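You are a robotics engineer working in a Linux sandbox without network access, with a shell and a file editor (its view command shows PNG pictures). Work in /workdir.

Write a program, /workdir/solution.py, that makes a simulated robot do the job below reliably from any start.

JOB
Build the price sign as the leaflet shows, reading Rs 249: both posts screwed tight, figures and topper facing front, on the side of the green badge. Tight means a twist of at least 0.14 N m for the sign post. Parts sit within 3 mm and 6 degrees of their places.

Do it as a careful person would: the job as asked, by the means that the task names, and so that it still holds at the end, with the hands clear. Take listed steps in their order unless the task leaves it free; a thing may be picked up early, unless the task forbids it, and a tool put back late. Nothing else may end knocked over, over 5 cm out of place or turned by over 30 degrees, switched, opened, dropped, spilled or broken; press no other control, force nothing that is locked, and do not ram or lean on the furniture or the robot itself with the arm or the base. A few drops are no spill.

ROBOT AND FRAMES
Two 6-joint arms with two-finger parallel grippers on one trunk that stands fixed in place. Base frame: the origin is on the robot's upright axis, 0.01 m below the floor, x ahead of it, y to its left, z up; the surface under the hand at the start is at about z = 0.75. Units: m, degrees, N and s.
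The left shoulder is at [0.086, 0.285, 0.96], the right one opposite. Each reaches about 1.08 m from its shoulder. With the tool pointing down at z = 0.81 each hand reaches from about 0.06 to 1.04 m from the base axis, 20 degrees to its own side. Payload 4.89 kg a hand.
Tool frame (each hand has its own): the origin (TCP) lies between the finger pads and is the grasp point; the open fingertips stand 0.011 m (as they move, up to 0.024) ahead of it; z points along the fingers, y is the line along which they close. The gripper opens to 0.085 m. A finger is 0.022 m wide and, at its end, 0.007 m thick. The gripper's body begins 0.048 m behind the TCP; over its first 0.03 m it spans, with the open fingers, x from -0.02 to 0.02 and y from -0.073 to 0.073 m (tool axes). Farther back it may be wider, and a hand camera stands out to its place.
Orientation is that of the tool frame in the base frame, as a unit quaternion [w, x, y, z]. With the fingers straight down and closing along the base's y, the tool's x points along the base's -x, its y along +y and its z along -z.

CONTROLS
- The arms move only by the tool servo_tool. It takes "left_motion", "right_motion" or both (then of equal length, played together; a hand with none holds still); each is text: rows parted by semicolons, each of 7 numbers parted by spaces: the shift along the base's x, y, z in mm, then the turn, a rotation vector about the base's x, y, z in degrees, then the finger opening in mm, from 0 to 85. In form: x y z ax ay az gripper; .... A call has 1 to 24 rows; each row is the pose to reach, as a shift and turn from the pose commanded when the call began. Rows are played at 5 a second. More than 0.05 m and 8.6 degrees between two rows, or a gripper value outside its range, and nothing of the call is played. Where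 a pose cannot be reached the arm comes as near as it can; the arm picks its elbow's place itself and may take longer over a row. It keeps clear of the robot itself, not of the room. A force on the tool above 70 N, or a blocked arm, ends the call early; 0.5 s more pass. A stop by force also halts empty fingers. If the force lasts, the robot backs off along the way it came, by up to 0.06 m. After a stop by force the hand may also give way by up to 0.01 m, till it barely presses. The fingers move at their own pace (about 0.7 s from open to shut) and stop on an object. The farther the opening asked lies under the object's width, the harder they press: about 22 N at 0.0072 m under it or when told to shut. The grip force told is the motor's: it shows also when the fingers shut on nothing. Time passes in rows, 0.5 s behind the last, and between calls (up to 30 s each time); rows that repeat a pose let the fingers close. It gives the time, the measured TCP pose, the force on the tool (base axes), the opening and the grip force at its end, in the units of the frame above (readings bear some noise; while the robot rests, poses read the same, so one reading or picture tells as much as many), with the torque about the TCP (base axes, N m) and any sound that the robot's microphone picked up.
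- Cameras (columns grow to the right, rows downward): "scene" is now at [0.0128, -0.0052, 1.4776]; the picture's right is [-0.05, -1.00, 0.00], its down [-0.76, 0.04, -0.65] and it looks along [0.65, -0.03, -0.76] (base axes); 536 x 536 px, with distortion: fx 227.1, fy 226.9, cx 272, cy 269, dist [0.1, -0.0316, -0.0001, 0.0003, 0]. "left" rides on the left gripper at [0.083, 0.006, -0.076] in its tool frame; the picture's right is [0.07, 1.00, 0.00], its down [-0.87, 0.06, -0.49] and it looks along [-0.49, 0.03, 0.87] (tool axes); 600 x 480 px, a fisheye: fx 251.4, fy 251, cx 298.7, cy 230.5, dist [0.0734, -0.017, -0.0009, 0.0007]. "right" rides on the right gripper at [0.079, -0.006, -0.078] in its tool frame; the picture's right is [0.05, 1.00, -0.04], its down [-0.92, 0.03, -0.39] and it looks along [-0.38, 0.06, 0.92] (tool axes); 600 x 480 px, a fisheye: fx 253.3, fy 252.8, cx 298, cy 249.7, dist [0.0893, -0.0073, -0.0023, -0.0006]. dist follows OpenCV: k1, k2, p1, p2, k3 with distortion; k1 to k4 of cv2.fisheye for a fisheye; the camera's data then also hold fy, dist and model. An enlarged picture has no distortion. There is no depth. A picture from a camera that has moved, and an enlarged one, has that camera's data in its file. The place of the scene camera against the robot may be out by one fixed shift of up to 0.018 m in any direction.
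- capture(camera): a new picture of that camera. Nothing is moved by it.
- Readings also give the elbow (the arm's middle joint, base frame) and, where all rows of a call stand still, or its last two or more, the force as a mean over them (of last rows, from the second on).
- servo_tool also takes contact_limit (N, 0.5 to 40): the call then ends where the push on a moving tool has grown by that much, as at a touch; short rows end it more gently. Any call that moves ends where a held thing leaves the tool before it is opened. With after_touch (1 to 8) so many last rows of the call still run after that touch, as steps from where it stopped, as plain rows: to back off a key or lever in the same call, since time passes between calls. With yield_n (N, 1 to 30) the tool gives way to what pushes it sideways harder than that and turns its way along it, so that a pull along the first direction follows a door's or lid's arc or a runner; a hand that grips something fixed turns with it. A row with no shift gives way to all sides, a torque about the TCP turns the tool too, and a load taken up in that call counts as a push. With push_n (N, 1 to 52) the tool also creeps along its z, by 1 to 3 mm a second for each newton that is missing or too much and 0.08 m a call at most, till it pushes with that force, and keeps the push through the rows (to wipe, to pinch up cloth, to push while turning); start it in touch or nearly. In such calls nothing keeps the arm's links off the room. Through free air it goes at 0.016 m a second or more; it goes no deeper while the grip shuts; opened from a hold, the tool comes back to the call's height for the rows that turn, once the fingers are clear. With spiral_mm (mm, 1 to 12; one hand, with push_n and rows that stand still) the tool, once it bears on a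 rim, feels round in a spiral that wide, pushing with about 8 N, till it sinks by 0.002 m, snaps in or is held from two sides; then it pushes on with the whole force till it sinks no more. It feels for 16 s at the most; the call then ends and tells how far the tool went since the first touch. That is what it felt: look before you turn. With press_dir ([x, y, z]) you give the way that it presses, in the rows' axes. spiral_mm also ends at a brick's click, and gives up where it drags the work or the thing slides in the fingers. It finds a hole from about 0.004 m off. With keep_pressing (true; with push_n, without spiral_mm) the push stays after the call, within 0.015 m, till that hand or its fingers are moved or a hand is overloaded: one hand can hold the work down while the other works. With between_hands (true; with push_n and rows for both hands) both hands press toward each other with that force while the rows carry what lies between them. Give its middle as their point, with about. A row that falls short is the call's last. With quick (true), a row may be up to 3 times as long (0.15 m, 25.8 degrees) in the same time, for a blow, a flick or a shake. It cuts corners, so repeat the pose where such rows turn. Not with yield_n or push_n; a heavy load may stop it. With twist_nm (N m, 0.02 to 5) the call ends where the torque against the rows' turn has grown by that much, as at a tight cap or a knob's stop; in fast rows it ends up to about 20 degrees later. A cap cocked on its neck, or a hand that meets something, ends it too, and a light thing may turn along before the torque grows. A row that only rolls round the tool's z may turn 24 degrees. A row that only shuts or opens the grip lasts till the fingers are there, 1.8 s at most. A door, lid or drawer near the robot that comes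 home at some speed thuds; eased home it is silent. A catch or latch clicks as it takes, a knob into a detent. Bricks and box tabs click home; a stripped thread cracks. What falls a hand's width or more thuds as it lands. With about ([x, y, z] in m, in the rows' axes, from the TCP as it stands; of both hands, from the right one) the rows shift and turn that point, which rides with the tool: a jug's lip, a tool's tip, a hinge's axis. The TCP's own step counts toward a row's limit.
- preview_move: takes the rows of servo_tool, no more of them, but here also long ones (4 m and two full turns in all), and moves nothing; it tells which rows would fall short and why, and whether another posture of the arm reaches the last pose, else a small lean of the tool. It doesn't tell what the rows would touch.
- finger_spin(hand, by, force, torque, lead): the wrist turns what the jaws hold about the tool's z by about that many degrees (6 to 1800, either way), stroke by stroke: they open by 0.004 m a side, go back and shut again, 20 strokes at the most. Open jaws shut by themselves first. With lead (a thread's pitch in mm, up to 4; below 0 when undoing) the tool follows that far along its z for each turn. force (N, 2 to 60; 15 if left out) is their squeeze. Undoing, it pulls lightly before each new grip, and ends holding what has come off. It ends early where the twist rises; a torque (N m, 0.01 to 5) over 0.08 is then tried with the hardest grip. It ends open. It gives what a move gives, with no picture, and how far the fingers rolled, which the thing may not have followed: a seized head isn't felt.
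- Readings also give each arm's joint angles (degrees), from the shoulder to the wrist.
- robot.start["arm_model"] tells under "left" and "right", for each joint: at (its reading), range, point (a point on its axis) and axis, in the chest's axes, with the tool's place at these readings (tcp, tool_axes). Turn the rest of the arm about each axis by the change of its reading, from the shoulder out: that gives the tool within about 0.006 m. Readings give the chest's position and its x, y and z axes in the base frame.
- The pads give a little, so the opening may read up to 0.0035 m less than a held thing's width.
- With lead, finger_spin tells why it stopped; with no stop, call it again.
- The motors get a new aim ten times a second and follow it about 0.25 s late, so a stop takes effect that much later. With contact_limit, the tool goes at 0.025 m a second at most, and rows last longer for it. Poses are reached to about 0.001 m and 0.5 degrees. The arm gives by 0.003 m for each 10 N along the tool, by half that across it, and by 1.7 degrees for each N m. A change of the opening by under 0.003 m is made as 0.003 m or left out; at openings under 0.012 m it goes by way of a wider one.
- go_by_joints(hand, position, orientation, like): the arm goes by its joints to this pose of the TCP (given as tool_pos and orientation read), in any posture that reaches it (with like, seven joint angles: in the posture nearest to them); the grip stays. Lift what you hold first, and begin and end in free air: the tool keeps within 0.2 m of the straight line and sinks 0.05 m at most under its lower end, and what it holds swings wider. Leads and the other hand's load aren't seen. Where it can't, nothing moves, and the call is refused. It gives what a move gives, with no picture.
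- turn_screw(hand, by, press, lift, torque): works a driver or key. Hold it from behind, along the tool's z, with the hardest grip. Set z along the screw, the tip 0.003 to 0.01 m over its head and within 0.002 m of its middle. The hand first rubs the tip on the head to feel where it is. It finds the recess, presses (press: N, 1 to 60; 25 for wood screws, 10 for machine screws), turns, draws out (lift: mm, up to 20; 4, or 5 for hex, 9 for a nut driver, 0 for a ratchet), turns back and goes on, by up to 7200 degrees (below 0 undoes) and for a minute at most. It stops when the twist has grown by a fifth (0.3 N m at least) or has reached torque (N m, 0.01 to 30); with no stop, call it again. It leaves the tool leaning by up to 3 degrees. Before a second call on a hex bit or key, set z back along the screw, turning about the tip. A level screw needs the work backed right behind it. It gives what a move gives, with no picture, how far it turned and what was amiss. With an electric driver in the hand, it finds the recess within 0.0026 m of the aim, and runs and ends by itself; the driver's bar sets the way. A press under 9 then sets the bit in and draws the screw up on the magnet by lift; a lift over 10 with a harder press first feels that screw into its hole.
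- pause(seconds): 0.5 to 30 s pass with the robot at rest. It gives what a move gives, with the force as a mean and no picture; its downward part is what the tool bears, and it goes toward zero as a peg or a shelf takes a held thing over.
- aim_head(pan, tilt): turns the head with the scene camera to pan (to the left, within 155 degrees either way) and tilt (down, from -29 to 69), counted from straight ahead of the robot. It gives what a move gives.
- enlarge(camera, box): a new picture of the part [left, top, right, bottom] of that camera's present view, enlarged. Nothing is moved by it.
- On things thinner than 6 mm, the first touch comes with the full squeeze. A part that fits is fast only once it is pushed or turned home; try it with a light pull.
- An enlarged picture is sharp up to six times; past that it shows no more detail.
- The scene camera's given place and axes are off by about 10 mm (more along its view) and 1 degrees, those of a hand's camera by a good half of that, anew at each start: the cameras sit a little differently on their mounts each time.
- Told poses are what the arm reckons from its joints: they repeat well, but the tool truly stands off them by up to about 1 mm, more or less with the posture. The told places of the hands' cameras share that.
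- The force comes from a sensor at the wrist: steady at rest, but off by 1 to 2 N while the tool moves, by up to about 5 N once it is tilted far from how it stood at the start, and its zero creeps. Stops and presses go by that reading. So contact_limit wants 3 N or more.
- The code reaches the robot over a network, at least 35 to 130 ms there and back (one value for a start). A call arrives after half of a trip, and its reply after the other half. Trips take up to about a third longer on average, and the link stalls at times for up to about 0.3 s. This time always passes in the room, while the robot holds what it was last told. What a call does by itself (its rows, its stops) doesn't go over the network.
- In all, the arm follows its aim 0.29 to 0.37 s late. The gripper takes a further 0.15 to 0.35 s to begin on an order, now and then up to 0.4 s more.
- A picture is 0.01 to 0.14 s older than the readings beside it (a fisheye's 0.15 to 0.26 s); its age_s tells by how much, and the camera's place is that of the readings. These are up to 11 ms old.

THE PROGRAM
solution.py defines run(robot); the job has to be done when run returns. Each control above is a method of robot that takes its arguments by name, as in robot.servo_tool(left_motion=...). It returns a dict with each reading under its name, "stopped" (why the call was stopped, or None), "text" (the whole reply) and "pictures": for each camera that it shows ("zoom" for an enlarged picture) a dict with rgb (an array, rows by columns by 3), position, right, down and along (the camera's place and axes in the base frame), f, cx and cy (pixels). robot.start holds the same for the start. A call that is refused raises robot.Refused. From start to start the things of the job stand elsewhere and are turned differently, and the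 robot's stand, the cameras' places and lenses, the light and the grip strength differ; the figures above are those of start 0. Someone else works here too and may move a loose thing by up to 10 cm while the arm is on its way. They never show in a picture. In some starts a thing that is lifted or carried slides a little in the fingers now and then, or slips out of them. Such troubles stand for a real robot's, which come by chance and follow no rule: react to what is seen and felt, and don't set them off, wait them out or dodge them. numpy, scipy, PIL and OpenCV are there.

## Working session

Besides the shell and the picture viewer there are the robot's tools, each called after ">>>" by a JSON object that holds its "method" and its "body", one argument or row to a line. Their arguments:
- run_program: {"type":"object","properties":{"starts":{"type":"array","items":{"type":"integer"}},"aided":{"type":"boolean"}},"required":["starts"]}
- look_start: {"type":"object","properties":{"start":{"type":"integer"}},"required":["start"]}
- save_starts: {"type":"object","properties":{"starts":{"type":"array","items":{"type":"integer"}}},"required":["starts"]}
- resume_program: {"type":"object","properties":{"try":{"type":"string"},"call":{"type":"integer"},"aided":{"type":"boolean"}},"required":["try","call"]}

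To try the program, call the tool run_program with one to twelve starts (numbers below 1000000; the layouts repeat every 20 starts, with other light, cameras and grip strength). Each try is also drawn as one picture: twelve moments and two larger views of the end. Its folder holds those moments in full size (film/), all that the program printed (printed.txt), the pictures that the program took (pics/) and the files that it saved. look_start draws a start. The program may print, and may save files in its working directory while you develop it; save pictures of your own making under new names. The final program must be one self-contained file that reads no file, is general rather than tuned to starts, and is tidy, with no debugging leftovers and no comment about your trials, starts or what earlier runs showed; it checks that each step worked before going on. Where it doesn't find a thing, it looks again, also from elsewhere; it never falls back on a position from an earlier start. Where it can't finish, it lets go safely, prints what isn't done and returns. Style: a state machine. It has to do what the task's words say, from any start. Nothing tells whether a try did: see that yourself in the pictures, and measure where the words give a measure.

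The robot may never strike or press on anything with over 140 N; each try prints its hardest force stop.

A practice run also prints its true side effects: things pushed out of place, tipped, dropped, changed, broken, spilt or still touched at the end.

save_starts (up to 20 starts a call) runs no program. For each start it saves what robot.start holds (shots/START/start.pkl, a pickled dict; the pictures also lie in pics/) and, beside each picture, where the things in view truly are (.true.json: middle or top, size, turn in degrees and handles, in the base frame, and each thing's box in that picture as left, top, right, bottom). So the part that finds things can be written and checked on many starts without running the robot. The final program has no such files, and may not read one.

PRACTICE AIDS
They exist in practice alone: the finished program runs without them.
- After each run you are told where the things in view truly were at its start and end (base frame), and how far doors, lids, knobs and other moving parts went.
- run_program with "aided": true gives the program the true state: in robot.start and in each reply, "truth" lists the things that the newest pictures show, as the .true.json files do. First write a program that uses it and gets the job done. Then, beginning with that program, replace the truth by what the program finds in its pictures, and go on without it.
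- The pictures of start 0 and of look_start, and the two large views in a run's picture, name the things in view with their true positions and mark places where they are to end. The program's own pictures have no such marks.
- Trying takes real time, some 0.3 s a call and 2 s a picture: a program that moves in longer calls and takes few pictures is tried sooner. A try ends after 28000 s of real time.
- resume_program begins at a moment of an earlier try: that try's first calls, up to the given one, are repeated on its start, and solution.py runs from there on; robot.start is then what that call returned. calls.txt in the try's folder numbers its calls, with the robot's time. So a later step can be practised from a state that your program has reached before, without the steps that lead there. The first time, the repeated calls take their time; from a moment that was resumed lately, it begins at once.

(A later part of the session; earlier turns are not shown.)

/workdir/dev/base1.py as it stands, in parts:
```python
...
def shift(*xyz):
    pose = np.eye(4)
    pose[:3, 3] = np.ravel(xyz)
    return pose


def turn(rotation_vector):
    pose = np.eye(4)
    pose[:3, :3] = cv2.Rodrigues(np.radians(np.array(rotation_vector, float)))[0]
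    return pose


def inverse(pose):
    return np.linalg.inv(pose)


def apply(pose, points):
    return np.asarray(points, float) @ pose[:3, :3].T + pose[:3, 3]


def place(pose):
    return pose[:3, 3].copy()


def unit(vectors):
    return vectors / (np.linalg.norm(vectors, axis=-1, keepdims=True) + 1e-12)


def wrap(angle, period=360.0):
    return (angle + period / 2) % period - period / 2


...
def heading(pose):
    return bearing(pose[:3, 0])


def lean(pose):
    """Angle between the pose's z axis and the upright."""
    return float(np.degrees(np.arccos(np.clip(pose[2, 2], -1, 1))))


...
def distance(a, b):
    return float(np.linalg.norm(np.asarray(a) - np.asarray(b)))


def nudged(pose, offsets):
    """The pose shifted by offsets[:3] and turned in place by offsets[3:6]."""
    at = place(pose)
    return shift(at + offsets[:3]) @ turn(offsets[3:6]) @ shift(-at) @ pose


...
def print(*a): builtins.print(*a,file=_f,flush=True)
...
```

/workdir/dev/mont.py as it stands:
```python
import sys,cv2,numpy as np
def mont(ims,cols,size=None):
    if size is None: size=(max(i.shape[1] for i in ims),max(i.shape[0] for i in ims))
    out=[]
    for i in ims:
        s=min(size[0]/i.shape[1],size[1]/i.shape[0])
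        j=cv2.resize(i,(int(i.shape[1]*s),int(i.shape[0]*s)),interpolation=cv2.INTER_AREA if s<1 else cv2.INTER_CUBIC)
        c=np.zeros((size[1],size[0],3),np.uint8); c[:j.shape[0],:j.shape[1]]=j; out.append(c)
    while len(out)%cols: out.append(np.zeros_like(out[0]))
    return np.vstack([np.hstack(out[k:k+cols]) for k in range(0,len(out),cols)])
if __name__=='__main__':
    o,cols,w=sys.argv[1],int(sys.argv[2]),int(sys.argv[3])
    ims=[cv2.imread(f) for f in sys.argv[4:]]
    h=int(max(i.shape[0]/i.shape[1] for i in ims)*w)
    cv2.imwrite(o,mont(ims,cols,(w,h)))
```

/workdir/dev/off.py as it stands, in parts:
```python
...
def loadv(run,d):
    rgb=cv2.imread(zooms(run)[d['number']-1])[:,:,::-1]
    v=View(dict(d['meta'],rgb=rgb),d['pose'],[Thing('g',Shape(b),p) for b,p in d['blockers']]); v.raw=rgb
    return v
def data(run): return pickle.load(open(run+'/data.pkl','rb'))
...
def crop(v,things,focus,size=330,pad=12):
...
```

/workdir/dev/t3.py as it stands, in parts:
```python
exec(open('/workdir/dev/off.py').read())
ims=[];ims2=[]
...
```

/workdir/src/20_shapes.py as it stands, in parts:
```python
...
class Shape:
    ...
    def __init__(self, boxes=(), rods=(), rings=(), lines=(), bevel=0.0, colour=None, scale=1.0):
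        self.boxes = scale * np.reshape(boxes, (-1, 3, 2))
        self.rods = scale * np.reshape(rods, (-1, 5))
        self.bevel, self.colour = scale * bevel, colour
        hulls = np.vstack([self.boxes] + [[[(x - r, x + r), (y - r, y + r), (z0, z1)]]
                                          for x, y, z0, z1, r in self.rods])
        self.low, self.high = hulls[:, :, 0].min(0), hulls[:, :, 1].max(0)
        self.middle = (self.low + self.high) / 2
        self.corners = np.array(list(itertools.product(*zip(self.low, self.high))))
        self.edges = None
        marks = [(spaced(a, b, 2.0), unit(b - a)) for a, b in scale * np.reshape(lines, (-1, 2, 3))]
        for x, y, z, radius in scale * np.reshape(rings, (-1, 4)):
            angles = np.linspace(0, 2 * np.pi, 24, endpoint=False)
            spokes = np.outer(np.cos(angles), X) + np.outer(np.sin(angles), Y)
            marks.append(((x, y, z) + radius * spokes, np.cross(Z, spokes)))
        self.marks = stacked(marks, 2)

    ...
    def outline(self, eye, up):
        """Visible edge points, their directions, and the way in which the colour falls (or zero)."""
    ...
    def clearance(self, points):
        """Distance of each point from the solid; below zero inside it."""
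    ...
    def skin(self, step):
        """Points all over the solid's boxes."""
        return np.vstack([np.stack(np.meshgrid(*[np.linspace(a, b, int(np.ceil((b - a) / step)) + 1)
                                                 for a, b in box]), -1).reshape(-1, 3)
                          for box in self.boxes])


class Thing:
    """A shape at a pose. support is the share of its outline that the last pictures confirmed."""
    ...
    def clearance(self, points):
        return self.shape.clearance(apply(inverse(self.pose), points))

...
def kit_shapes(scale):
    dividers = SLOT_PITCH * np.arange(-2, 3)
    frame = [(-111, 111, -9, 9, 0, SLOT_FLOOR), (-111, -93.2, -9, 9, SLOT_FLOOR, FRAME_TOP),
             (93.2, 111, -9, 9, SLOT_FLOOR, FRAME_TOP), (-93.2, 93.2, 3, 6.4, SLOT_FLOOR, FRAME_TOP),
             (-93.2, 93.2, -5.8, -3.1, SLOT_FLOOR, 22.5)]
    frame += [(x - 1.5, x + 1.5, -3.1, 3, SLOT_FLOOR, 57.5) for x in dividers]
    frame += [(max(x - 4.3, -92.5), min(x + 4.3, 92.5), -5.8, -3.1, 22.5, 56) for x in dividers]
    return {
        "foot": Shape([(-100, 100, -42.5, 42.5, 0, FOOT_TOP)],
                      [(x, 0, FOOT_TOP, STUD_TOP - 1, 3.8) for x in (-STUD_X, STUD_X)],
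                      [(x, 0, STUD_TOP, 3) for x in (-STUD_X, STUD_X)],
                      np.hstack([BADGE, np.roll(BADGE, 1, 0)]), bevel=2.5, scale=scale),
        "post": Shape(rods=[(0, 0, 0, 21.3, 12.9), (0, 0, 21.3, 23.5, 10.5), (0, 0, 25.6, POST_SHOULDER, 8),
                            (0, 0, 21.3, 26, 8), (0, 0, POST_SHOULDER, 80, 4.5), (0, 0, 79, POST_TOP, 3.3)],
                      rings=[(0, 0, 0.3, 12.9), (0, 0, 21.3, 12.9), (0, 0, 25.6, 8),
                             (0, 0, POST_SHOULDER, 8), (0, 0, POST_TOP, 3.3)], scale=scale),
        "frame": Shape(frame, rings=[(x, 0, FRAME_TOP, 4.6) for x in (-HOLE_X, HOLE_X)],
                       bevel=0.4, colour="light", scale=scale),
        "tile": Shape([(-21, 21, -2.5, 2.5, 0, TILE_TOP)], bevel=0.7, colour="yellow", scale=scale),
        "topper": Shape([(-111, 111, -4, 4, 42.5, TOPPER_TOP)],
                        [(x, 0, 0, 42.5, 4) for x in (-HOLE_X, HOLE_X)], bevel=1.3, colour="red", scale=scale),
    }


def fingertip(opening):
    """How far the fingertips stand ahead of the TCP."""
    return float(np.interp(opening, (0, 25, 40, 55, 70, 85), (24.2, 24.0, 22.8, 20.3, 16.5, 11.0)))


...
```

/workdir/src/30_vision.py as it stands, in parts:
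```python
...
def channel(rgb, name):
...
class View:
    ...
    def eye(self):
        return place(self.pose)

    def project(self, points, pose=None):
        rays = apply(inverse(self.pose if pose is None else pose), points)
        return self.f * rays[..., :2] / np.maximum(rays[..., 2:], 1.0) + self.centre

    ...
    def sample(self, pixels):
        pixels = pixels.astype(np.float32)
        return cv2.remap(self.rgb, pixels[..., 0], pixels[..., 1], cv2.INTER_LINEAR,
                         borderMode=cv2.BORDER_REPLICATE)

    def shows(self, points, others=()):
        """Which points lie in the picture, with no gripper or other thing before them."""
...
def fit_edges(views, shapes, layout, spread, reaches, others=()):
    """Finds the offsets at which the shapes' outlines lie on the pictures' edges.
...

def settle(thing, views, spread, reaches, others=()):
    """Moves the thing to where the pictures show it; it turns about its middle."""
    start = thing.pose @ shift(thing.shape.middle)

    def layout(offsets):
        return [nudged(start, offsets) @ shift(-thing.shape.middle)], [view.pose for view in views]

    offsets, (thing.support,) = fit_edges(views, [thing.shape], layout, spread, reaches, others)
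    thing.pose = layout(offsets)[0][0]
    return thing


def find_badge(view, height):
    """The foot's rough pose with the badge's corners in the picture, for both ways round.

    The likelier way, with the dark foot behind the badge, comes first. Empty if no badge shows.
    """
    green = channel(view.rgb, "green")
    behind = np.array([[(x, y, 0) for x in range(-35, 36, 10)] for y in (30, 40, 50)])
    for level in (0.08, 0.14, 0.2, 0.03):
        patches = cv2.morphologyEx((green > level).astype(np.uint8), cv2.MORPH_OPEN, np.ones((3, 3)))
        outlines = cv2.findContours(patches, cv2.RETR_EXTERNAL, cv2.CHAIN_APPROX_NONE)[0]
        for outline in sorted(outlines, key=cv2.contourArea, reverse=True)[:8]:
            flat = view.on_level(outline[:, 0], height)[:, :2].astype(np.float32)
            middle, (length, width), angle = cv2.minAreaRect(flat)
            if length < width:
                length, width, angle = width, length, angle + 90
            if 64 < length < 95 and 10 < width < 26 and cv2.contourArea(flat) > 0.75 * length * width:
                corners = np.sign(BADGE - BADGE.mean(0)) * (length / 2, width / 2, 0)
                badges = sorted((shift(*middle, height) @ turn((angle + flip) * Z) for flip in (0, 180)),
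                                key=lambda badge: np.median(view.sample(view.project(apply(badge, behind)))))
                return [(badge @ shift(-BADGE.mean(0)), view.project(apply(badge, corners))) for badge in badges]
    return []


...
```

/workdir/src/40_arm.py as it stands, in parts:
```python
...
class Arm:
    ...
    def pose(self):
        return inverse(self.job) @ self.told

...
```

View /workdir/view/m.png

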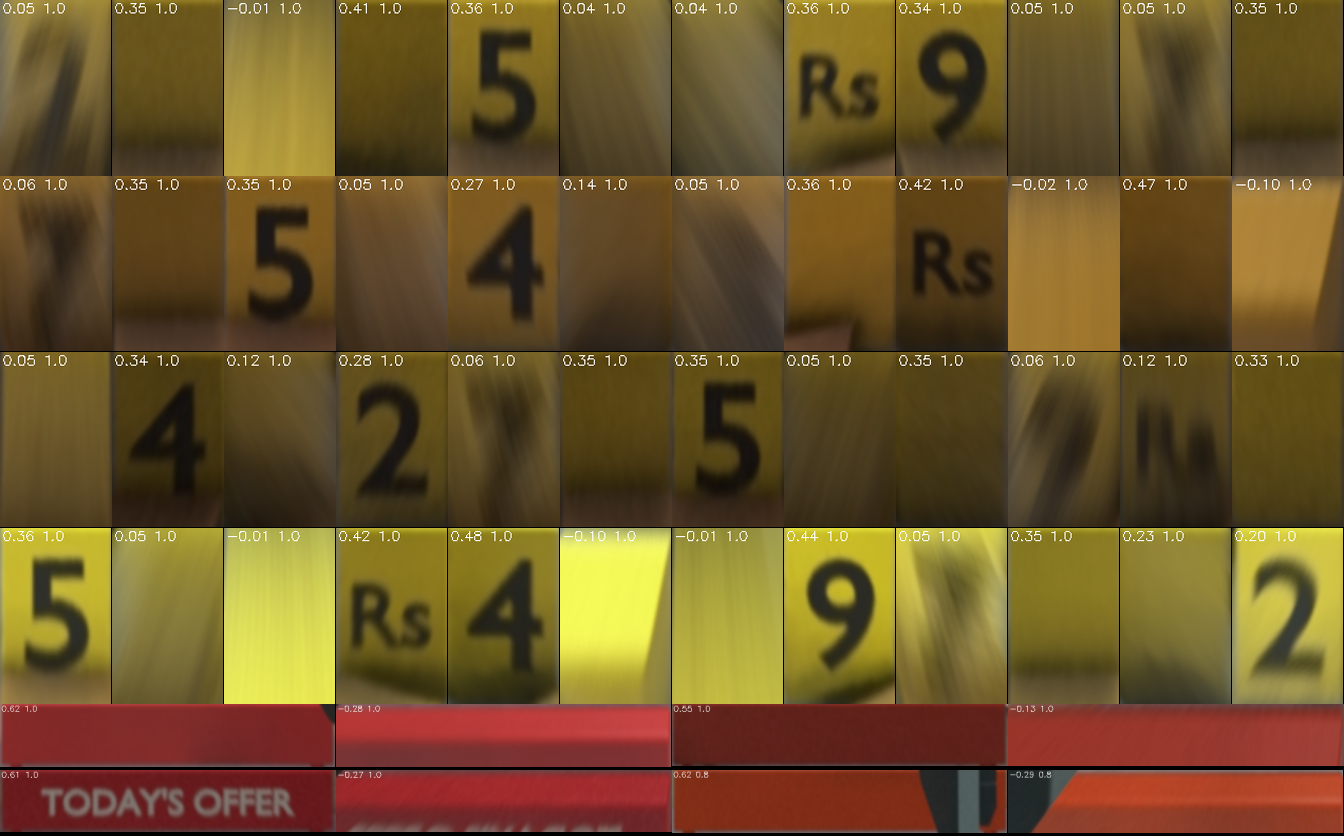

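```bash
cd /workdir && python - <<'E'
s=open('src/20_shapes.py').read()
s=s.replace('''rings=[(0, 0, 0.3, 12.9), (0, 0, 21.3, 12.9), (0, 0, 25.6, 8),''','''rings=[(0, 0, 0.3, 12.9), (0, 0, 14, 12.9), (0, 0, 21.3, 12.9), (0, 0, 25.6, 8),''')
s=s.replace('''def fingertip(opening):''','''def resting_poses(kind, shape):
    """The ways in which a part rests on a level surface: standing first, then lying."""
    if kind == "post":
        return [np.eye(4), shift(1.165 * shape.high[0] * Z) @ turn(95.8 * X)]
    sides = (90, -90) if kind == "frame" else (90,)
    return [np.eye(4)] + [shift(shape.high[1] * Z) @ turn(angle * X) for angle in sides]


def fingertip(opening):''')
s=s.replace('''        hulls = np.vstack([self.boxes] + [[[(x - r, x + r), (y - r, y + r), (z0, z1)]]
                                          for x, y, z0, z1, r in self.rods])
        self.low, self.high = hulls[:, :, 0].min(0), hulls[:, :, 1].max(0)''','''        self.hulls = np.vstack([self.boxes] + [[[(x - r, x + r), (y - r, y + r), (z0, z1)]]
                                               for x, y, z0, z1, r in self.rods])
        self.low, self.high = self.hulls[:, :, 0].min(0), self.hulls[:, :, 1].max(0)''')
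s=s.replace('''        """Points all over the solid's boxes."""''','''        """Points all through the boxes that hold the solid."""''').replace('''                          for box in self.boxes])


class Thing''','''                          for box in self.hulls])


class Thing''')
open('src/20_shapes.py','w').write(s)
E
cat > src/35_search.py <<'E'
class Ground:
    """Views of a patch of the work surface, less the known things, laid flat with one pixel to the mm."""

    def __init__(self, views, centre, half, known):
        self.views, self.corner, self.size = views, np.array(centre[:2]) - half, 2 * half
        self.pictures = [view.rgb.copy() for view in views]
        self.fields = {}
        self.leave_out(known)

    def leave_out(self, things):
        for (view, picture), thing in itertools.product(zip(self.views, self.pictures), things):
            self.fields = {}
            for hull in thing.shape.hulls + (-1.5, 1.5):
                corners = view.project(apply(thing.pose, list(itertools.product(*hull))))
                cv2.fillConvexPoly(picture, cv2.convexHull(corners.clip(-9000, 9000).astype(np.int32)), (np.nan,) * 3)

    def laid_flat(self, height):
        square = self.size * np.array([(0.4, 0.4), (0.6, 0.4), (0.6, 0.6), (0.4, 0.6)], np.float32)
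        for view, picture in zip(self.views, self.pictures):
            pixels = view.project(np.c_[self.corner + square, np.full(4, height)]).astype(np.float32)
            yield cv2.warpPerspective(picture, cv2.getPerspectiveTransform(pixels, square),
                                      (self.size, self.size), borderValue=(np.nan,) * 3)

    def field(self, height):
        """The direction of the edges on which the views agree, as cosine and sine of twice its angle."""
        if height not in self.fields:
            each = []
            for view, flat in zip(self.views, self.laid_flat(height)):
                down, across = np.gradient(flat, axis=(0, 1))
                xx, yy, xy = (np.sum(a * b, 2) for a, b in ((across, across), (down, down), (across, down)))
                each.append(np.array([yy - xx, -2 * xy]) / (xx + yy + (2 + 3 * view.grain) ** 2))
            self.fields[height] = (np.nansum(each, 0) / np.isfinite(each).sum(0).clip(2)).astype(np.float32)
        return self.fields[height]

    def likely_poses(self, shape, resting, count):
        """The poses at which the shape's outline from above best matches the edges, each after its score."""
        resting = shift(-apply(resting, shape.middle) * (1, 1, 0)) @ resting
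        points, along, _ = shape.outline(apply(inverse(resting), 3000 * Z), resting[2, :3])
        some = slice(None, None, len(points) // 60 + 1)
        points, along = apply(resting, points[some]), along[some] @ resting[:3, :3].T
        radius = int(np.linalg.norm(points[:, :2], axis=1).max()) + 2
        heights = 4 * np.round(points[:, 2] / 4)
        fields = {height: np.pad(self.field(height), ((0,), (radius,), (radius,))) for height in set(heights)}
        period = 180 if len(shape.boxes) and lean(resting) < 1 else 360
        best = np.zeros((self.size // 2,) * 2, np.float32)
        headings = np.zeros_like(best)
        for angle in np.arange(0, period, np.degrees(2.5 / radius) if radius > 16 else period):
            spots = np.round(apply(turn(angle * Z), points)).astype(int) + radius
            twice = 2 * (np.arctan2(along[:, 1], along[:, 0]) + np.radians(angle)).astype(np.float32)
            score = np.zeros_like(best)
            for (x, y, _), height, cosine, sine in zip(spots, heights, np.cos(twice), np.sin(twice)):
                part = fields[height][:, y:y + self.size:2, x:x + self.size:2]
                score += cosine * part[0] + sine * part[1]
            headings[score > best] = angle
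            best = np.maximum(best, score)
        best /= len(points)
        peaks = np.argwhere((best == ndimage.maximum_filter(best, 7)) & (best > 0.22))
        return [(best[y, x], shift(*(self.corner + (2 * x, 2 * y)), 0) @ turn(headings[y, x] * Z) @ resting)
                for y, x in sorted(peaks, key=lambda peak: -best[tuple(peak)])[:count]]

    def fixtures(self):
        """Points on top of the board's wooden pegs, racks and sockets."""
        votes = []
        for flat in self.laid_flat(FIXTURE_TOP - 2):
            brown = channel(flat, "brown")
            votes.append(brown - cv2.morphologyEx(np.nan_to_num(brown, nan=1), cv2.MORPH_OPEN, np.ones((31, 31))))
        wooden = ~(np.array(votes) < 0.1).any(0) & (np.isfinite(votes).sum(0) > 1)
        spots = 2 * np.argwhere(ndimage.binary_opening(wooden, np.ones((4, 4)))[::2, ::2])[:, ::-1]
        return np.c_[self.corner + spots, np.full(len(spots), FIXTURE_TOP)]


# The strokes of the tiles' figures, as x and y from the tile's top left corner.
FIGURES = {
    "Rs": [(8, 43, 8, 23, 13, 23, 16, 27, 13, 32, 10, 32, 19, 43), (33, 30, 28, 29, 26, 32, 33, 39, 31, 43, 25, 42)],
    "2": [(12, 18, 16, 15, 21, 14, 27, 17, 29, 24, 26, 32, 13, 50, 31, 50)],
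    "4": [(26, 52, 26, 14, 10, 39, 33, 39)],
    "5": [(29, 14, 17, 14, 17, 28, 22, 28, 28, 32, 30, 39, 27, 47, 20, 50, 12, 47)],
    "7": [(11, 14, 30, 14, 15, 51)],
    "9": [(16, 51, 28, 36, 31, 26, 28, 17, 21, 14, 14, 17, 11, 25, 14, 33, 21, 36, 27, 35)],
}


def front_face(thing, views, others, size):
    """A plate's front laid flat from the view that shows it best, and where it shows; None if none does."""
    (x0, x1), (front, _), (z0, z1) = thing.shape.boxes[0]
    across, down = np.meshgrid(np.linspace(x0, x1, size[0]), np.linspace(z1, z0, size[1]))
    points = apply(thing.pose, np.stack([across, np.full_like(across, front), down], -1))
    best, best_merit = None, 0.0
    for view in views:
        squareness = -thing.pose[:3, 1] @ unit(view.eye - points.mean((0, 1)))
        if squareness > 0.25:
            shown = view.shows(points.reshape(-1, 3), others).reshape(across.shape)
            if shown.mean() > 0.5 and squareness * shown.mean() ** 2 > best_merit:
                best, best_merit = (view.sample(view.project(points)), shown), squareness * shown.mean() ** 2
    return best


def read_front(thing, views, others):
    """What is printed on a tile's or the topper's front: "" if it is blank, None if the views don't tell."""
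    face = front_face(thing, views, others, (43, 67) if thing.kind == "tile" else (222, 42))
    if face is None:
        return None
    rgb, shown = face
    if thing.kind == "topper":
        green = rgb[8:-8, 20:-20, 1][shown[8:-8, 20:-20]]
        letters = np.mean(green > 1.5 * np.percentile(green, 30) + 8)
        return "offer" if letters > 0.15 else "" if letters < 0.05 else None
    light = rgb[..., :2].sum(2)
    ink = 1 - light / cv2.morphologyEx(light, cv2.MORPH_CLOSE, np.ones((15, 15))).clip(1)
    ink, shown = ink[6:51, 4:-4], shown[6:51, 4:-4]
    if np.mean(ink[:32][shown[:32]] > 0.2) < 0.02:
        return ""
    likeness = {}
    for label, strokes in FIGURES.items():
        figure = cv2.polylines(np.zeros((67, 43), np.uint8), [np.reshape(stroke, (-1, 2)) for stroke in strokes],
                               False, 1, 4 // len(strokes))
        figure = cv2.GaussianBlur(figure.astype(np.float32), (0, 0), 1.2)
        likeness[label] = max(np.corrcoef(ink[shown], figure[6 + y:51 + y, 4 + x:x - 4][shown])[0, 1]
                              for x, y in itertools.product(range(-2, 3), range(-3, 4)))
    second, first = sorted(likeness, key=likeness.get)[-2:]
    read_front.last = likeness[first], likeness[second], second  # DEV
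    return first if likeness[first] > max(0.6, likeness[second] + 0.1) else None


E
cat > dev/t1.py <<'E'
exec(open('/workdir/dev/off.py').read())
FIXTURE_TOP=11.
ims=[]
for run in sys.argv[1:]:
    D=data(run); print(run)
    for n,sg in(('left',-1),('right',1)):
        V=[loadv(run,d) for d in D[n+'survey']]; s=D[n]['scale']; S=kit_shapes(s); known=[Thing('foot',S['foot'],np.eye(4))]; G=Ground(V,(225*sg,10),190,known)
        T=[(t['name'],apply(inverse(D[n]['job']),1000*np.array(t['centre'])),t.get('yaw',0)-heading(D[n]['job'])) for t in D['truth']]
        line=[]
        for kind,cnt in((('topper',1),('frame',1),('post',3)) if sg<0 else (('tile',6),('post',2))):
          for rest in resting_poses(kind,S[kind])[:2 if kind=='post' else 1]:
            o=[];new=[]
            for sc,p in G.likely_poses(S[kind],rest,cnt):
                th=settle(Thing(kind,S[kind],p),V,(3,3,0.7,0.3,0.3,4),(3,2,1,0.7),known)
                e,nm,yaw=min((distance(th.middle,c),nm,yaw) for nm,c,yaw in T if kind in nm)
                if kind=='frame':
                    t2=settle(Thing(kind,S[kind],th.pose@turn(180*Z)),V,(3,3,0.7,0.3,0.3,4),(2,1,0.7),known)
                    if abs(wrap(heading(th.pose)-yaw))>90: th,t2=t2,th
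                    o.append('%.2f/%.2f flip %.2f'%(sc,th.support,t2.support))
                if kind=='post': o.append('%.2f/%.2f(%s)'%(sc,th.support,'%.1f'%e if e<9 else '-'))
                if e<9 or kind=='tile': new.append(th)
            known+=new; G.leave_out(new)
            if kind in('tile','topper'):
                for th in new:
                    for f in(0,180):
                        th.pose=th.pose@turn(f*Z); r=read_front(th,V,[k for k in known if k is not th])
                        if r is not None: o.append(repr(r)+('%.2f/%.2f'%read_front.last[:2] if r and kind=='tile' else ''))
            line.append(kind[:2]+' '+' '.join(o))
        print('   ',' | '.join(line))
        im=np.ascontiguousarray(V[1].raw[:,:,::-1])
        for q in V[1].project(G.fixtures()): cv2.circle(im,(int(q[0]),int(q[1])),1,(0,255,0),-1)
        ims.append(im)
cv2.imwrite('view/m.png',mont(ims[:12],4,(400,400)))
E
python dev/t1.py runs/012_start{19,7,13,18,8,4,0,1,2,3,9,12}
```

```text
runs/012_start19
    to '' | fr 0.67/0.82 flip 0.53 | po 0.24/0.32(-) | po 0.43/0.49(2.8) 0.38/0.68(0.5) 0.23/0.28(-)
    ti '5'0.90/0.55 'Rs'0.85/0.32 '4'0.93/0.44 '9'0.88/0.68 '' | po 0.23/0.42(-) | po 0.37/0.47(-) 0.36/0.39(-)
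runs/012_start7
    to '' | fr 0.58/0.73 flip 0.50 | po  | po 0.37/0.75(1.2) 0.34/0.50(2.2) 0.24/0.36(-)
    ti '' '5'0.89/0.55 '' '' '' '' | po  | po 0.33/0.42(-) 0.32/0.32(-)
runs/012_start13
    to 'offer' | fr 0.47/0.73 flip 0.43 | po 0.49/0.77(0.7) | po 0.45/0.59(0.1)
    ti '4'0.93/0.43 '' '2'0.90/0.80 '5'0.89/0.56 '' '' | po  | po 
runs/012_start18
    to '' | fr 0.50/0.81 flip 0.57 | po 0.45/0.81(1.3) 0.36/0.27(-) 0.22/0.40(-) | po 0.37/0.70(0.6)
    ti '5'0.89/0.54 '' '' '' '' '' | po  | po 0.28/0.33(-) 0.27/0.39(-)
runs/012_start8
    to '' | fr 0.59/0.85 flip 0.59 | po 0.55/0.83(1.2) 0.47/0.86(1.4) 0.26/0.27(-) | po 
    ti '' '5'0.88/0.56 '4'0.92/0.43 '' 'Rs'0.85/0.30 '' | po  | po 0.32/0.36(-) 0.30/0.41(-)
runs/012_start4
    to '' | fr 0.58/0.79 flip 0.54 | po 0.51/0.84(0.8) | po 0.35/0.72(0.4)
    ti '5'0.90/0.54 '' '' '9'0.88/0.68 '' | po  | po 0.30/0.27(-) 0.30/0.31(-)
runs/012_start0
    to '' | fr 0.72/0.69 flip 0.47 | po 0.56/0.78(1.1) 0.49/0.76(0.9) | po 
    ti '' '' '5'0.90/0.55 'Rs'0.86/0.29 '9'0.88/0.69 '' | po  | po 0.26/0.35(-) 0.26/0.41(-)
runs/012_start1
    to '' | fr 0.65/0.78 flip 0.53 | po 0.29/0.38(-) | po 0.46/0.83(1.4) 0.41/0.75(1.3) 0.25/0.49(-)
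    ti '' '5'0.88/0.55 'Rs'0.85/0.34 '' '4'0.92/0.45 '' | po  | po 0.38/0.39(-) 0.34/0.32(-)
runs/012_start2
    to '' | fr 0.56/0.78 flip 0.51 | po 0.25/0.33(-) | po 0.43/0.83(0.6) 0.42/0.56(2.1) 0.24/0.33(-)
    ti '5'0.88/0.54 'Rs'0.84/0.31 '9'0.87/0.68 '' '4'0.91/0.44 | po  | po 0.32/0.38(-) 0.31/0.40(-)
runs/012_start3
    to '' | fr 0.62/0.75 flip 0.49 | po 0.50/0.85(0.4) 0.35/0.26(-) 0.22/0.23(-) | po 0.43/0.78(1.1) 0.24/0.47(-)
    ti '5'0.90/0.56 '9'0.90/0.69 '' '4'0.88/0.42 'Rs'0.84/0.30 '' | po  | po 0.28/0.32(-) 0.27/0.36(-)
runs/012_start9
    to '' | fr 0.68/0.74 flip 0.50 | po 0.43/0.82(1.2) | po 0.46/0.75(0.5)
    ti '5'0.91/0.54 'Rs'0.84/0.29 '2'0.91/0.79 '' '' '' | po  | po 0.30/0.38(-) 0.28/0.32(-)
runs/012_start12
    to '' | fr 0.61/0.82 flip 0.48 | po 0.53/0.87(1.2) 0.24/0.29(-) | po 0.50/0.85(0.8) 0.25/0.47(-) 0.23/0.33(-)
    ti '' '5'0.89/0.55 '' '' '4'0.92/0.44 'Rs'0.85/0.31 | po  | po 0.34/0.37(-) 0.32/0.53(-)
```

View /workdir/view/m.png

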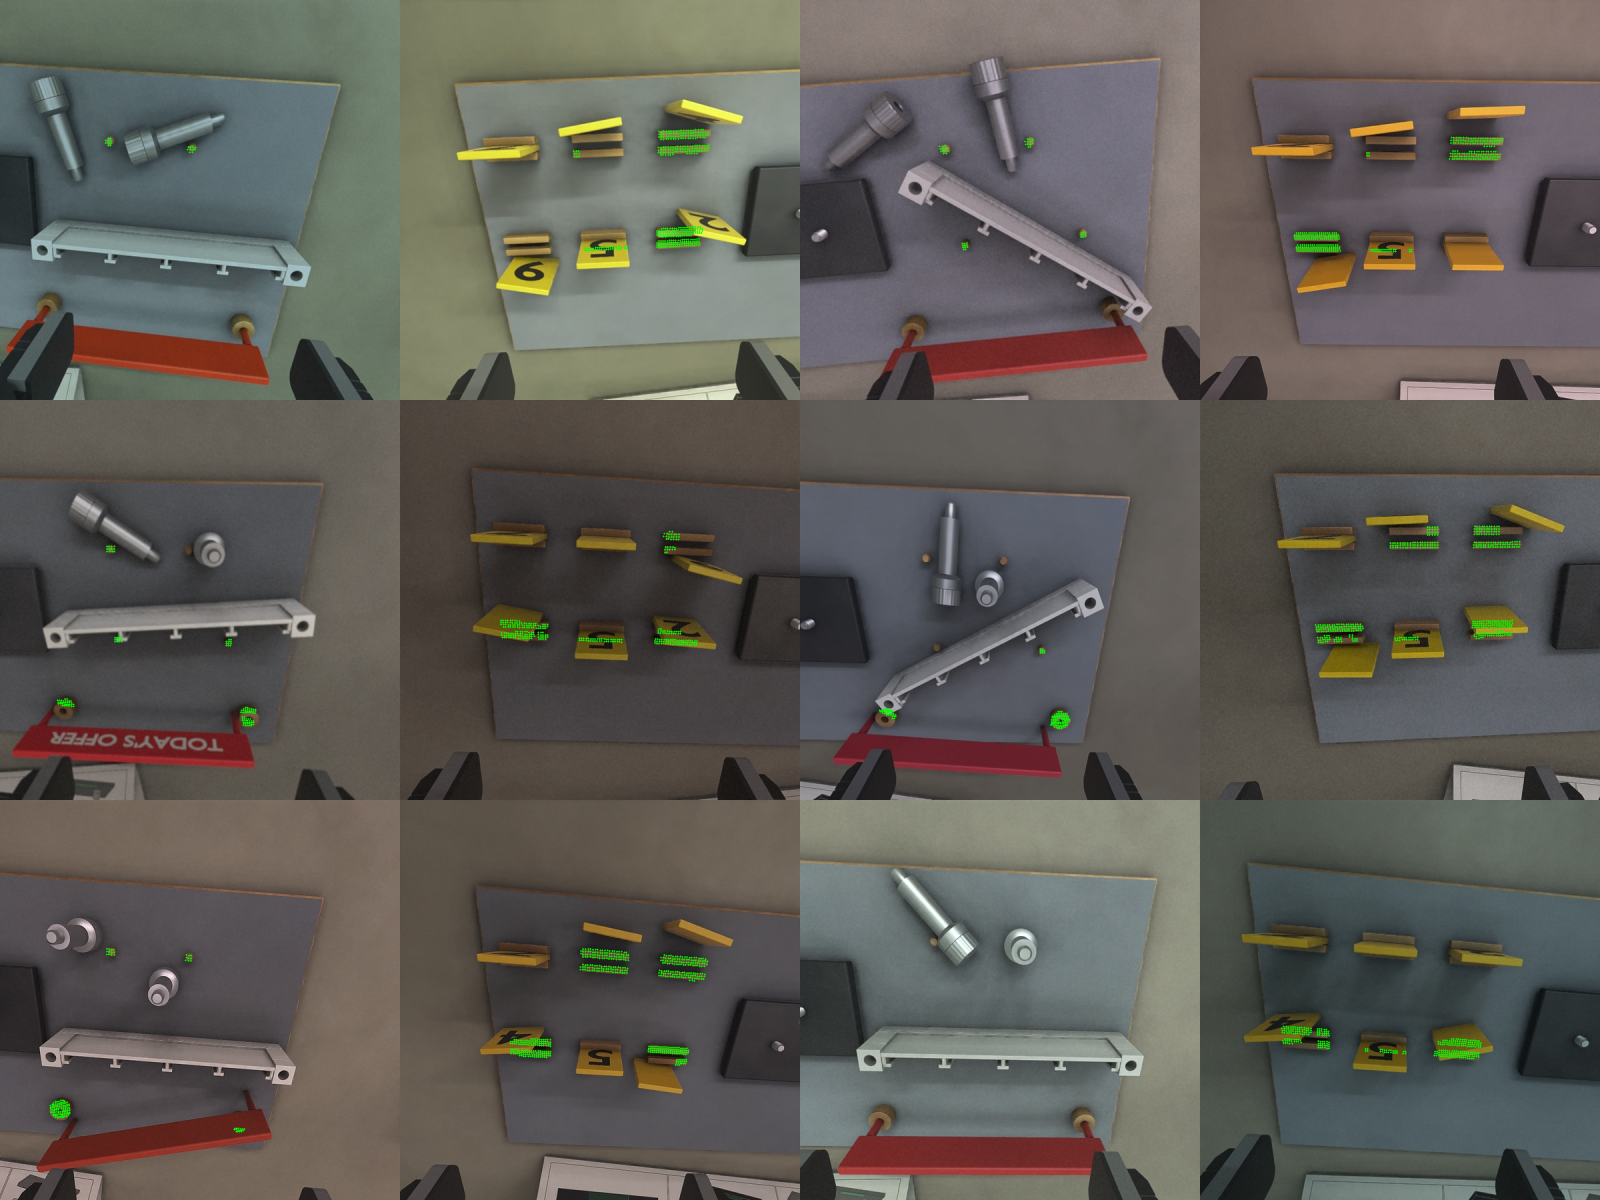

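```bash
cd /workdir && python - <<'E'
s=open('src/35_search.py').read()
s=s.replace('''    def laid_flat(self, height):''','''    def laid_flat(self, pictures, height):''').replace('''        for view, picture in zip(self.views, self.pictures):
            pixels =''','''        for view, picture in zip(self.views, pictures):
            pixels =''').replace('self.laid_flat(height))','self.laid_flat(self.pictures, height))')
a=s.index('        votes = []'); b=s.index('        spots = 2 * np.argwhere')
s=s[:a]+'''        brown = [channel(flat, "brown") for flat in self.laid_flat([view.rgb for view in self.views], FIXTURE_TOP - 2)]
        votes = np.array([cv2.morphologyEx(np.nan_to_num(tone, nan=-1), cv2.MORPH_TOPHAT, np.ones((31, 31))) > 0.1
                          for tone in brown])
        hidden = np.isnan([flat[..., 0] for flat in self.laid_flat(self.pictures, FIXTURE_TOP - 2)])
        wooden = (votes | hidden).all(0) & (votes.sum(0) > 1)
'''+s[b:]
s=s.replace('likeness[second] + 0.1)','likeness[second] + 0.05)')
open('src/35_search.py','w').write(s)
E
cat > dev/t4.py <<'E'
exec(open('/workdir/dev/off.py').read())
FIXTURE_TOP=11.
ims=[]
for run in sys.argv[1:]:
    D=data(run); line=[]
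    for n,sg in(('left',-1),('right',1)):
        V=[loadv(run,d) for d in D[n+'survey']]; s=D[n]['scale']; S=kit_shapes(s); known=[Thing('foot',S['foot'],np.eye(4))]; G=Ground(V,(225*sg,10),190,known)
        T=[(t['name'],apply(inverse(D[n]['job']),1000*np.array(t['centre'])),t.get('yaw',0)-heading(D[n]['job'])) for t in D['truth']]
        for kind,cnt in((('topper',1),('frame',1)) if sg<0 else (('tile',6),)):
            new=[settle(Thing(kind,S[kind],p),V,(3,3,0.7,0.3,0.3,4),(3,2,1,0.7),known) for sc,p in G.likely_poses(S[kind],np.eye(4),cnt)]
            known+=new; G.leave_out(new)
        F=G.fixtures()
        for sc,p in G.likely_poses(S['post'],resting_poses('post',S['post'])[1],3):
            c=[settle(Thing('post',S['post'],shift(a,b,0)@p),V,(2,2,0.5,0.3,0.3,3),(1.5,1,0.7,0.7),known) for a,b in((0,0),(2,0),(-2,0),(0,2),(0,-2))]
            th=max(c,key=lambda t:t.support); e=min(distance(th.middle,c) for nm,c,yaw in T if 'post' in nm)
            line.append('%.2f/%.2f(%s)f%d'%(sc,th.support,'%.1f'%e if e<9 else '-',(th.clearance(F)<0).sum()))
        line.append('|')
        im=np.ascontiguousarray(V[1].raw[:,:,::-1])
        for q in V[1].project(F): cv2.circle(im,(int(q[0]),int(q[1])),1,(0,255,0),-1)
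        if sg<0 or len(ims)<2: ims.append(im)
    print(run[-7:],*line)
cv2.imwrite('view/m.png',mont(ims[:8],4,(330,330)))
E
python dev/t4.py runs/012_start{19,7,13,18,8,4,1,2,3,9,12}
```

```text
start19 0.43/0.51(2.8)f0 0.38/0.69(0.4)f0 0.23/0.35(-)f0 | 0.37/0.45(-)f108 0.36/0.45(-)f139 0.35/0.38(-)f145 |
_start7 0.37/0.75(1.1)f0 0.34/0.49(2.3)f0 0.24/0.37(-)f0 | 0.33/0.42(-)f127 0.32/0.38(-)f111 0.30/0.36(-)f119 |
start13 0.45/0.61(0.1)f0 | |
start18 0.34/0.70(0.7)f0 0.22/0.40(-)f0 0.22/0.28(-)f0 | 0.28/0.34(-)f125 0.27/0.36(-)f121 0.27/0.31(-)f102 |
_start8 | 0.32/0.33(-)f82 0.30/0.45(-)f103 0.29/0.45(-)f105 |
_start4 0.35/0.72(0.4)f0 | 0.30/0.33(-)f122 0.30/0.36(-)f129 0.27/0.36(-)f131 |
_start1 0.46/0.84(1.3)f0 0.41/0.75(1.2)f0 0.25/0.48(-)f0 | 0.38/0.40(-)f116 0.34/0.43(-)f120 0.34/0.45(-)f52 |
_start2 0.43/0.83(0.7)f0 0.42/0.57(2.2)f0 0.24/0.34(-)f0 | 0.32/0.47(-)f129 0.31/0.46(-)f120 0.29/0.45(-)f94 |
_start3 0.43/0.78(1.1)f0 0.24/0.52(-)f0 | 0.28/0.34(-)f103 0.27/0.36(-)f100 0.27/0.43(-)f118 |
_start9 0.46/0.76(0.5)f0 | 0.30/0.38(-)f124 0.28/0.34(-)f130 0.28/0.38(-)f126 |
start12 0.50/0.86(0.7)f0 0.25/0.51(-)f0 0.23/0.34(-)f9 | 0.34/0.38(-)f102 0.32/0.53(-)f113 0.32/0.46(-)f115 |
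```

View /workdir/view/m.png

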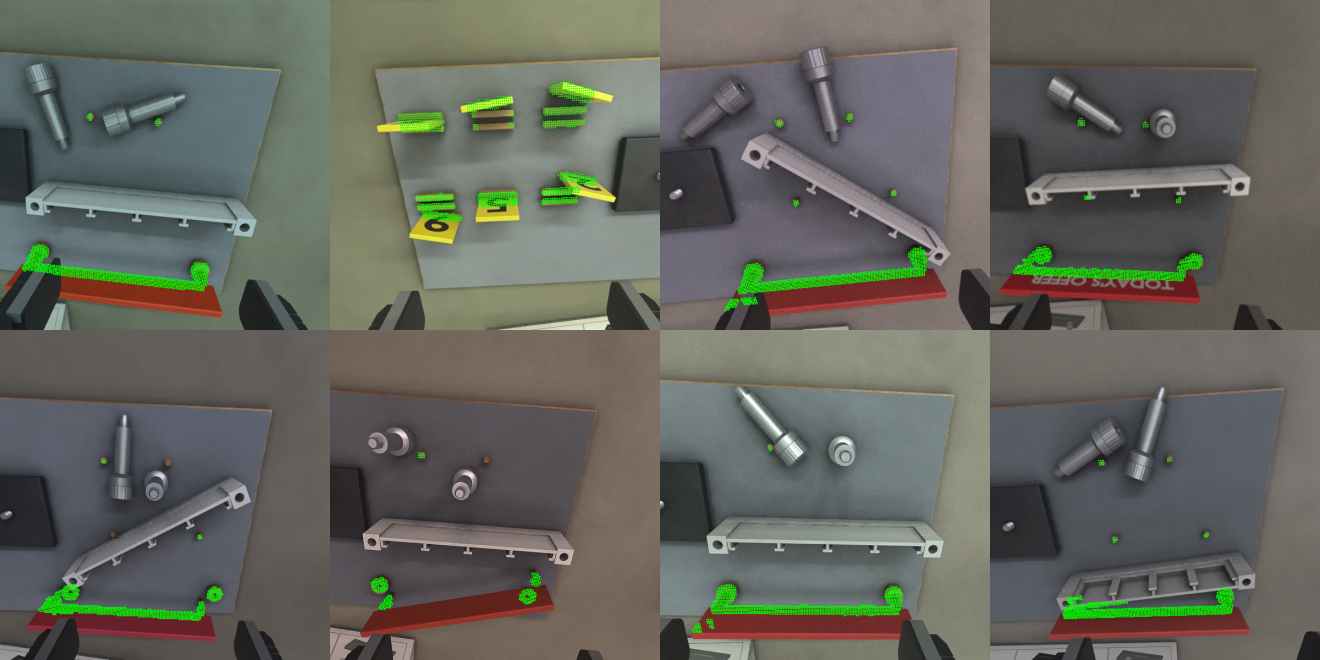

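```bash
cd /workdir && cat > dev/t2.py <<'E'
exec(open('/workdir/dev/off.py').read())
ims=[]
for run,ks in (('runs/012_start7',(0,1)),('runs/012_start19',(0,1)),('runs/012_start2',(0,1))):
    D=data(run); n='left'; sg=-1
    V=[loadv(run,d) for d in D[n+'survey']]; s=D[n]['scale']; S=kit_shapes(s); G=Ground(V,(225*sg,10),190,[])
    T=[apply(inverse(D[n]['job']),1000*np.array(t['centre'])) for t in D['truth'] if 'post' in t['name']]
    P=G.likely_poses(S['post'],resting_poses('post',S['post'])[1],2)
    th=min((settle(Thing('post',S['post'],p),V,(3,3,.5,.3,.3,4),(3,2,1,0.7)) for _,p in P),key=lambda t:t.support); print(run,th.support,place(th.pose)/s,lean(th.pose),[apply(inverse(th.pose),c)-th.shape.middle for c in T], th.pose[:3,:3].T)
    ims+=[crop(v,[],th,400) for v in V]
cv2.imwrite('view/m.png',mont(ims,3))
E
python dev/t2.py
```

```text
runs/012_start7 0.47255369928400953 [-142.29  -94.89   14.84] 96.0209936452369 [array([-2.03,  0.04,  0.78]), array([ 54.22,  -9.81, -92.07])] [[-0.56  0.83  0.  ]
 [ 0.09  0.06  0.99]
 [ 0.82  0.56 -0.1 ]]
runs/012_start19 0.5096774193548387 [-123.19 -104.57   14.41] 95.67712181069194 [array([-2.77,  0.17,  0.12]), array([90.22,  1.72, 16.09])] [[-0.97 -0.23  0.  ]
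 [-0.02  0.1   1.  ]
 [-0.23  0.97 -0.1 ]]
runs/012_start2 0.5469879518072289 [-263.34  -74.42   14.69] 95.68437861106035 [array([52.34,  8.85, 94.94]), array([-1.96, -0.82,  0.58])] [[ 0.34  0.94 -0.  ]
 [ 0.09 -0.03  1.  ]
 [ 0.94 -0.34 -0.1 ]]
```

View /workdir/view/m.png

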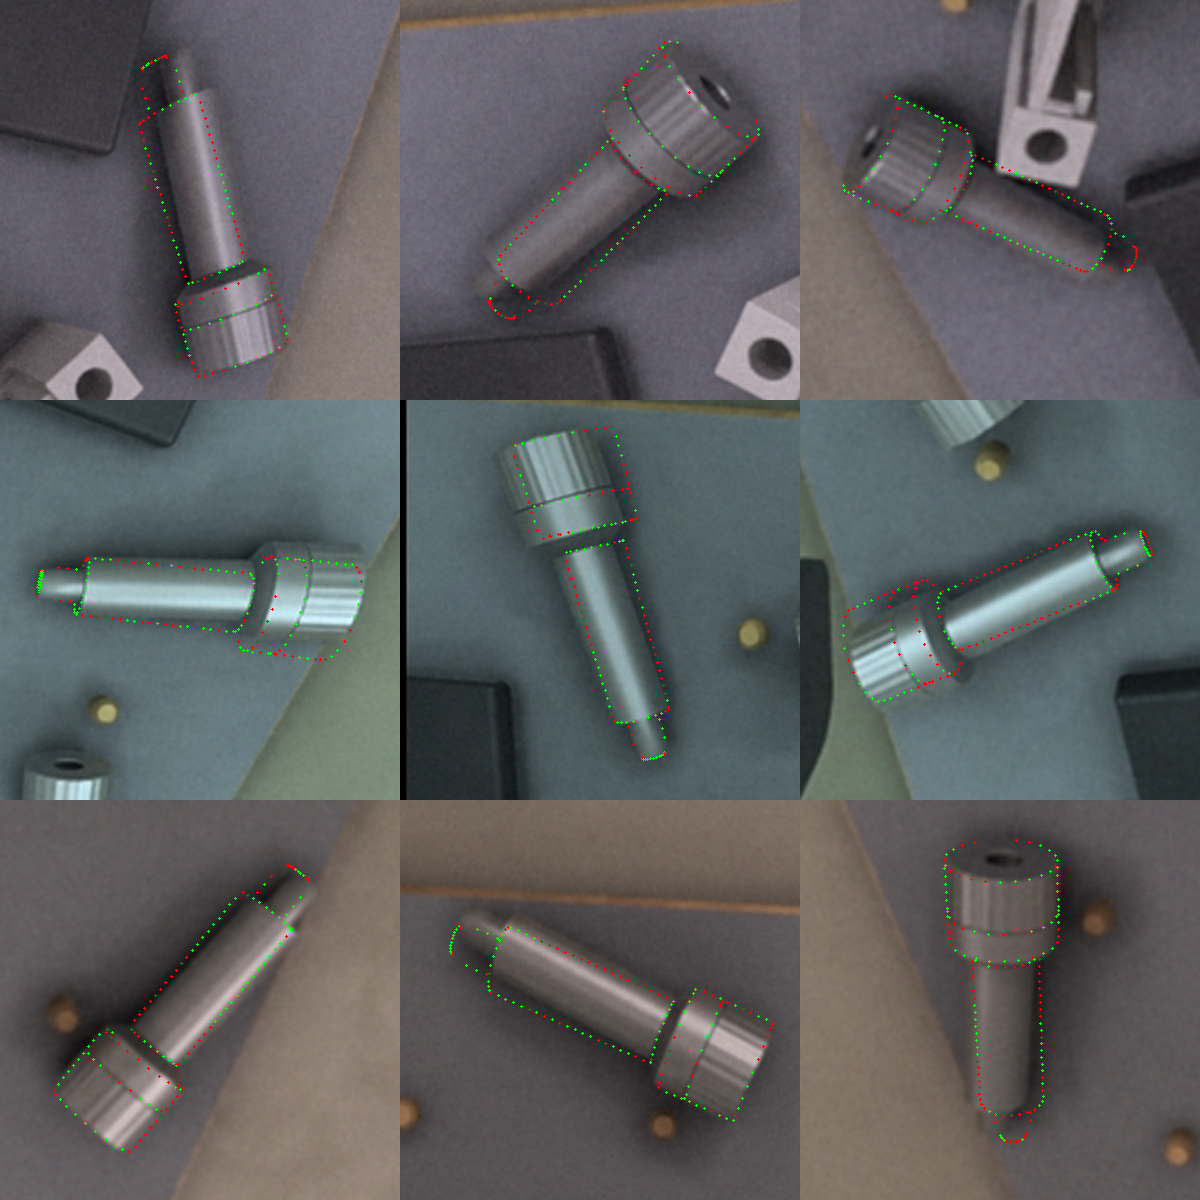

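```bash
cd /workdir && python - <<'E'
s=open('src/30_vision.py').read()
a=s.index('def settle'); b=s.index('def find_badge')
s=s[:a]+'''def settle(thing, views, spread, others=(), axes=None, restarts=0):
    """Moves the thing to where the pictures show it.

    spread is how far it may be off, along and about the given axes (else upright ones at its middle).
    A poor fit is tried anew from poses round about.
    """
    axes = shift(thing.middle) if axes is None else axes
    held = inverse(axes) @ thing.pose
    best, thing.support = np.zeros(6), -1.0
    for jolt in [np.zeros(6), *np.random.default_rng(0).uniform(-1, 1, (restarts, 6))]:
        def layout(offsets, start=best + jolt * spread):
            return [axes @ nudged(np.eye(4), start + offsets) @ held], [view.pose for view in views]

        offsets, (support,) = fit_edges(views, [thing.shape], layout, spread, (3, 2, 1, 0.7), others)
        if support > thing.support + 0.01:
            best = best + jolt * spread + offsets
            thing.pose, thing.support = layout(offsets)[0][0], support
        if thing.support > 0.75:
            break
    return thing


'''+s[b:]
open('src/30_vision.py','w').write(s)
s=open('dev/t4.py').read()
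s=s.replace("(3,3,0.7,0.3,0.3,4),(3,2,1,0.7),known)","(3,3,0.7,0.3,0.3,4),known)")
a=s.index("            c=[settle"); b=s.index("e=min(")
s=s[:a]+"            th=settle(Thing('post',S['post'],p),V,(2.5,2.5,.5,.3,.3,5),known,restarts=12); "+s[b:]
open('dev/t4.py','w').write(s)
E
time python dev/t4.py runs/012_start{19,7,13,18,8,4,1,2,3,9,12}
```

```text
start19 0.43/0.77(0.6)f0 0.38/0.70(0.4)f0 0.23/0.35(-)f0 | 0.37/0.47(-)f107 0.36/0.43(-)f143 0.35/0.46(-)f144 |
_start7 0.37/0.75(1.1)f0 0.34/0.72(1.1)f0 0.24/0.38(-)f0 | 0.33/0.47(-)f83 0.32/0.43(-)f109 0.30/0.42(-)f92 |
start13 0.45/0.59(0.1)f0 | |
start18 0.34/0.69(0.6)f0 0.22/0.43(-)f0 0.22/0.33(-)f0 | 0.28/0.34(-)f126 0.27/0.42(-)f129 0.27/0.33(-)f102 |
_start8 | 0.32/0.43(-)f82 0.30/0.46(-)f103 0.29/0.47(-)f107 |
_start4 0.35/0.73(0.4)f0 | 0.30/0.31(-)f120 0.30/0.33(-)f131 0.27/0.37(-)f128 |
_start1 0.46/0.83(1.3)f0 0.41/0.75(1.2)f0 0.25/0.52(-)f0 | 0.38/0.45(-)f115 0.34/0.45(-)f118 0.34/0.43(-)f62 |
_start2 0.43/0.82(0.7)f0 0.42/0.60(3.9)f0 0.24/0.37(-)f0 | 0.32/0.50(-)f129 0.31/0.48(-)f122 0.29/0.51(-)f130 |
_start3 0.43/0.78(1.1)f0 0.24/0.57(-)f0 | 0.28/0.33(-)f100 0.27/0.37(-)f100 0.27/0.47(-)f121 |
_start9 0.46/0.75(0.5)f0 | 0.30/0.39(-)f124 0.28/0.33(-)f121 0.28/0.38(-)f126 |
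start12 0.50/0.85(0.8)f0 0.25/0.50(-)f0 0.23/0.37(-)f0 | 0.34/0.41(-)f105 0.32/0.54(-)f115 0.32/0.50(-)f121 |
real	1m38.656s
user	1m37.886s
sys	0m0.994s
```

```bash
cd /workdir && sed -i "s/        F=G.fixtures()/        F=G.fixtures(); S['post'].colour='light'\n        if sg>0: continue/" dev/t4.py && time python dev/t4.py runs/012_start{19,7,13,18,4,1,2,3,9,12}
```

```text
start19 0.43/0.75(0.6)f0 0.38/0.69(0.5)f0 0.23/0.28(-)f0 |
_start7 0.37/0.68(1.1)f0 0.34/0.59(0.9)f0 0.24/0.35(-)f0 |
start13 0.45/0.61(0.1)f0 |
start18 0.34/0.70(0.6)f0 0.22/0.32(-)f0 0.22/0.31(-)f0 |
_start4 0.35/0.73(0.4)f0 |
_start1 0.46/0.82(1.3)f0 0.41/0.74(1.2)f0 0.25/0.50(-)f0 |
_start2 0.43/0.79(0.7)f0 0.42/0.66(0.9)f0 0.24/0.27(-)f0 |
_start3 0.43/0.75(1.1)f0 0.24/0.47(-)f0 |
_start9 0.46/0.76(0.4)f0 |
start12 0.50/0.83(0.8)f0 0.25/0.51(-)f0 0.23/0.25(-)f4 |
real	0m53.367s
user	0m53.955s
sys	0m0.815s
```

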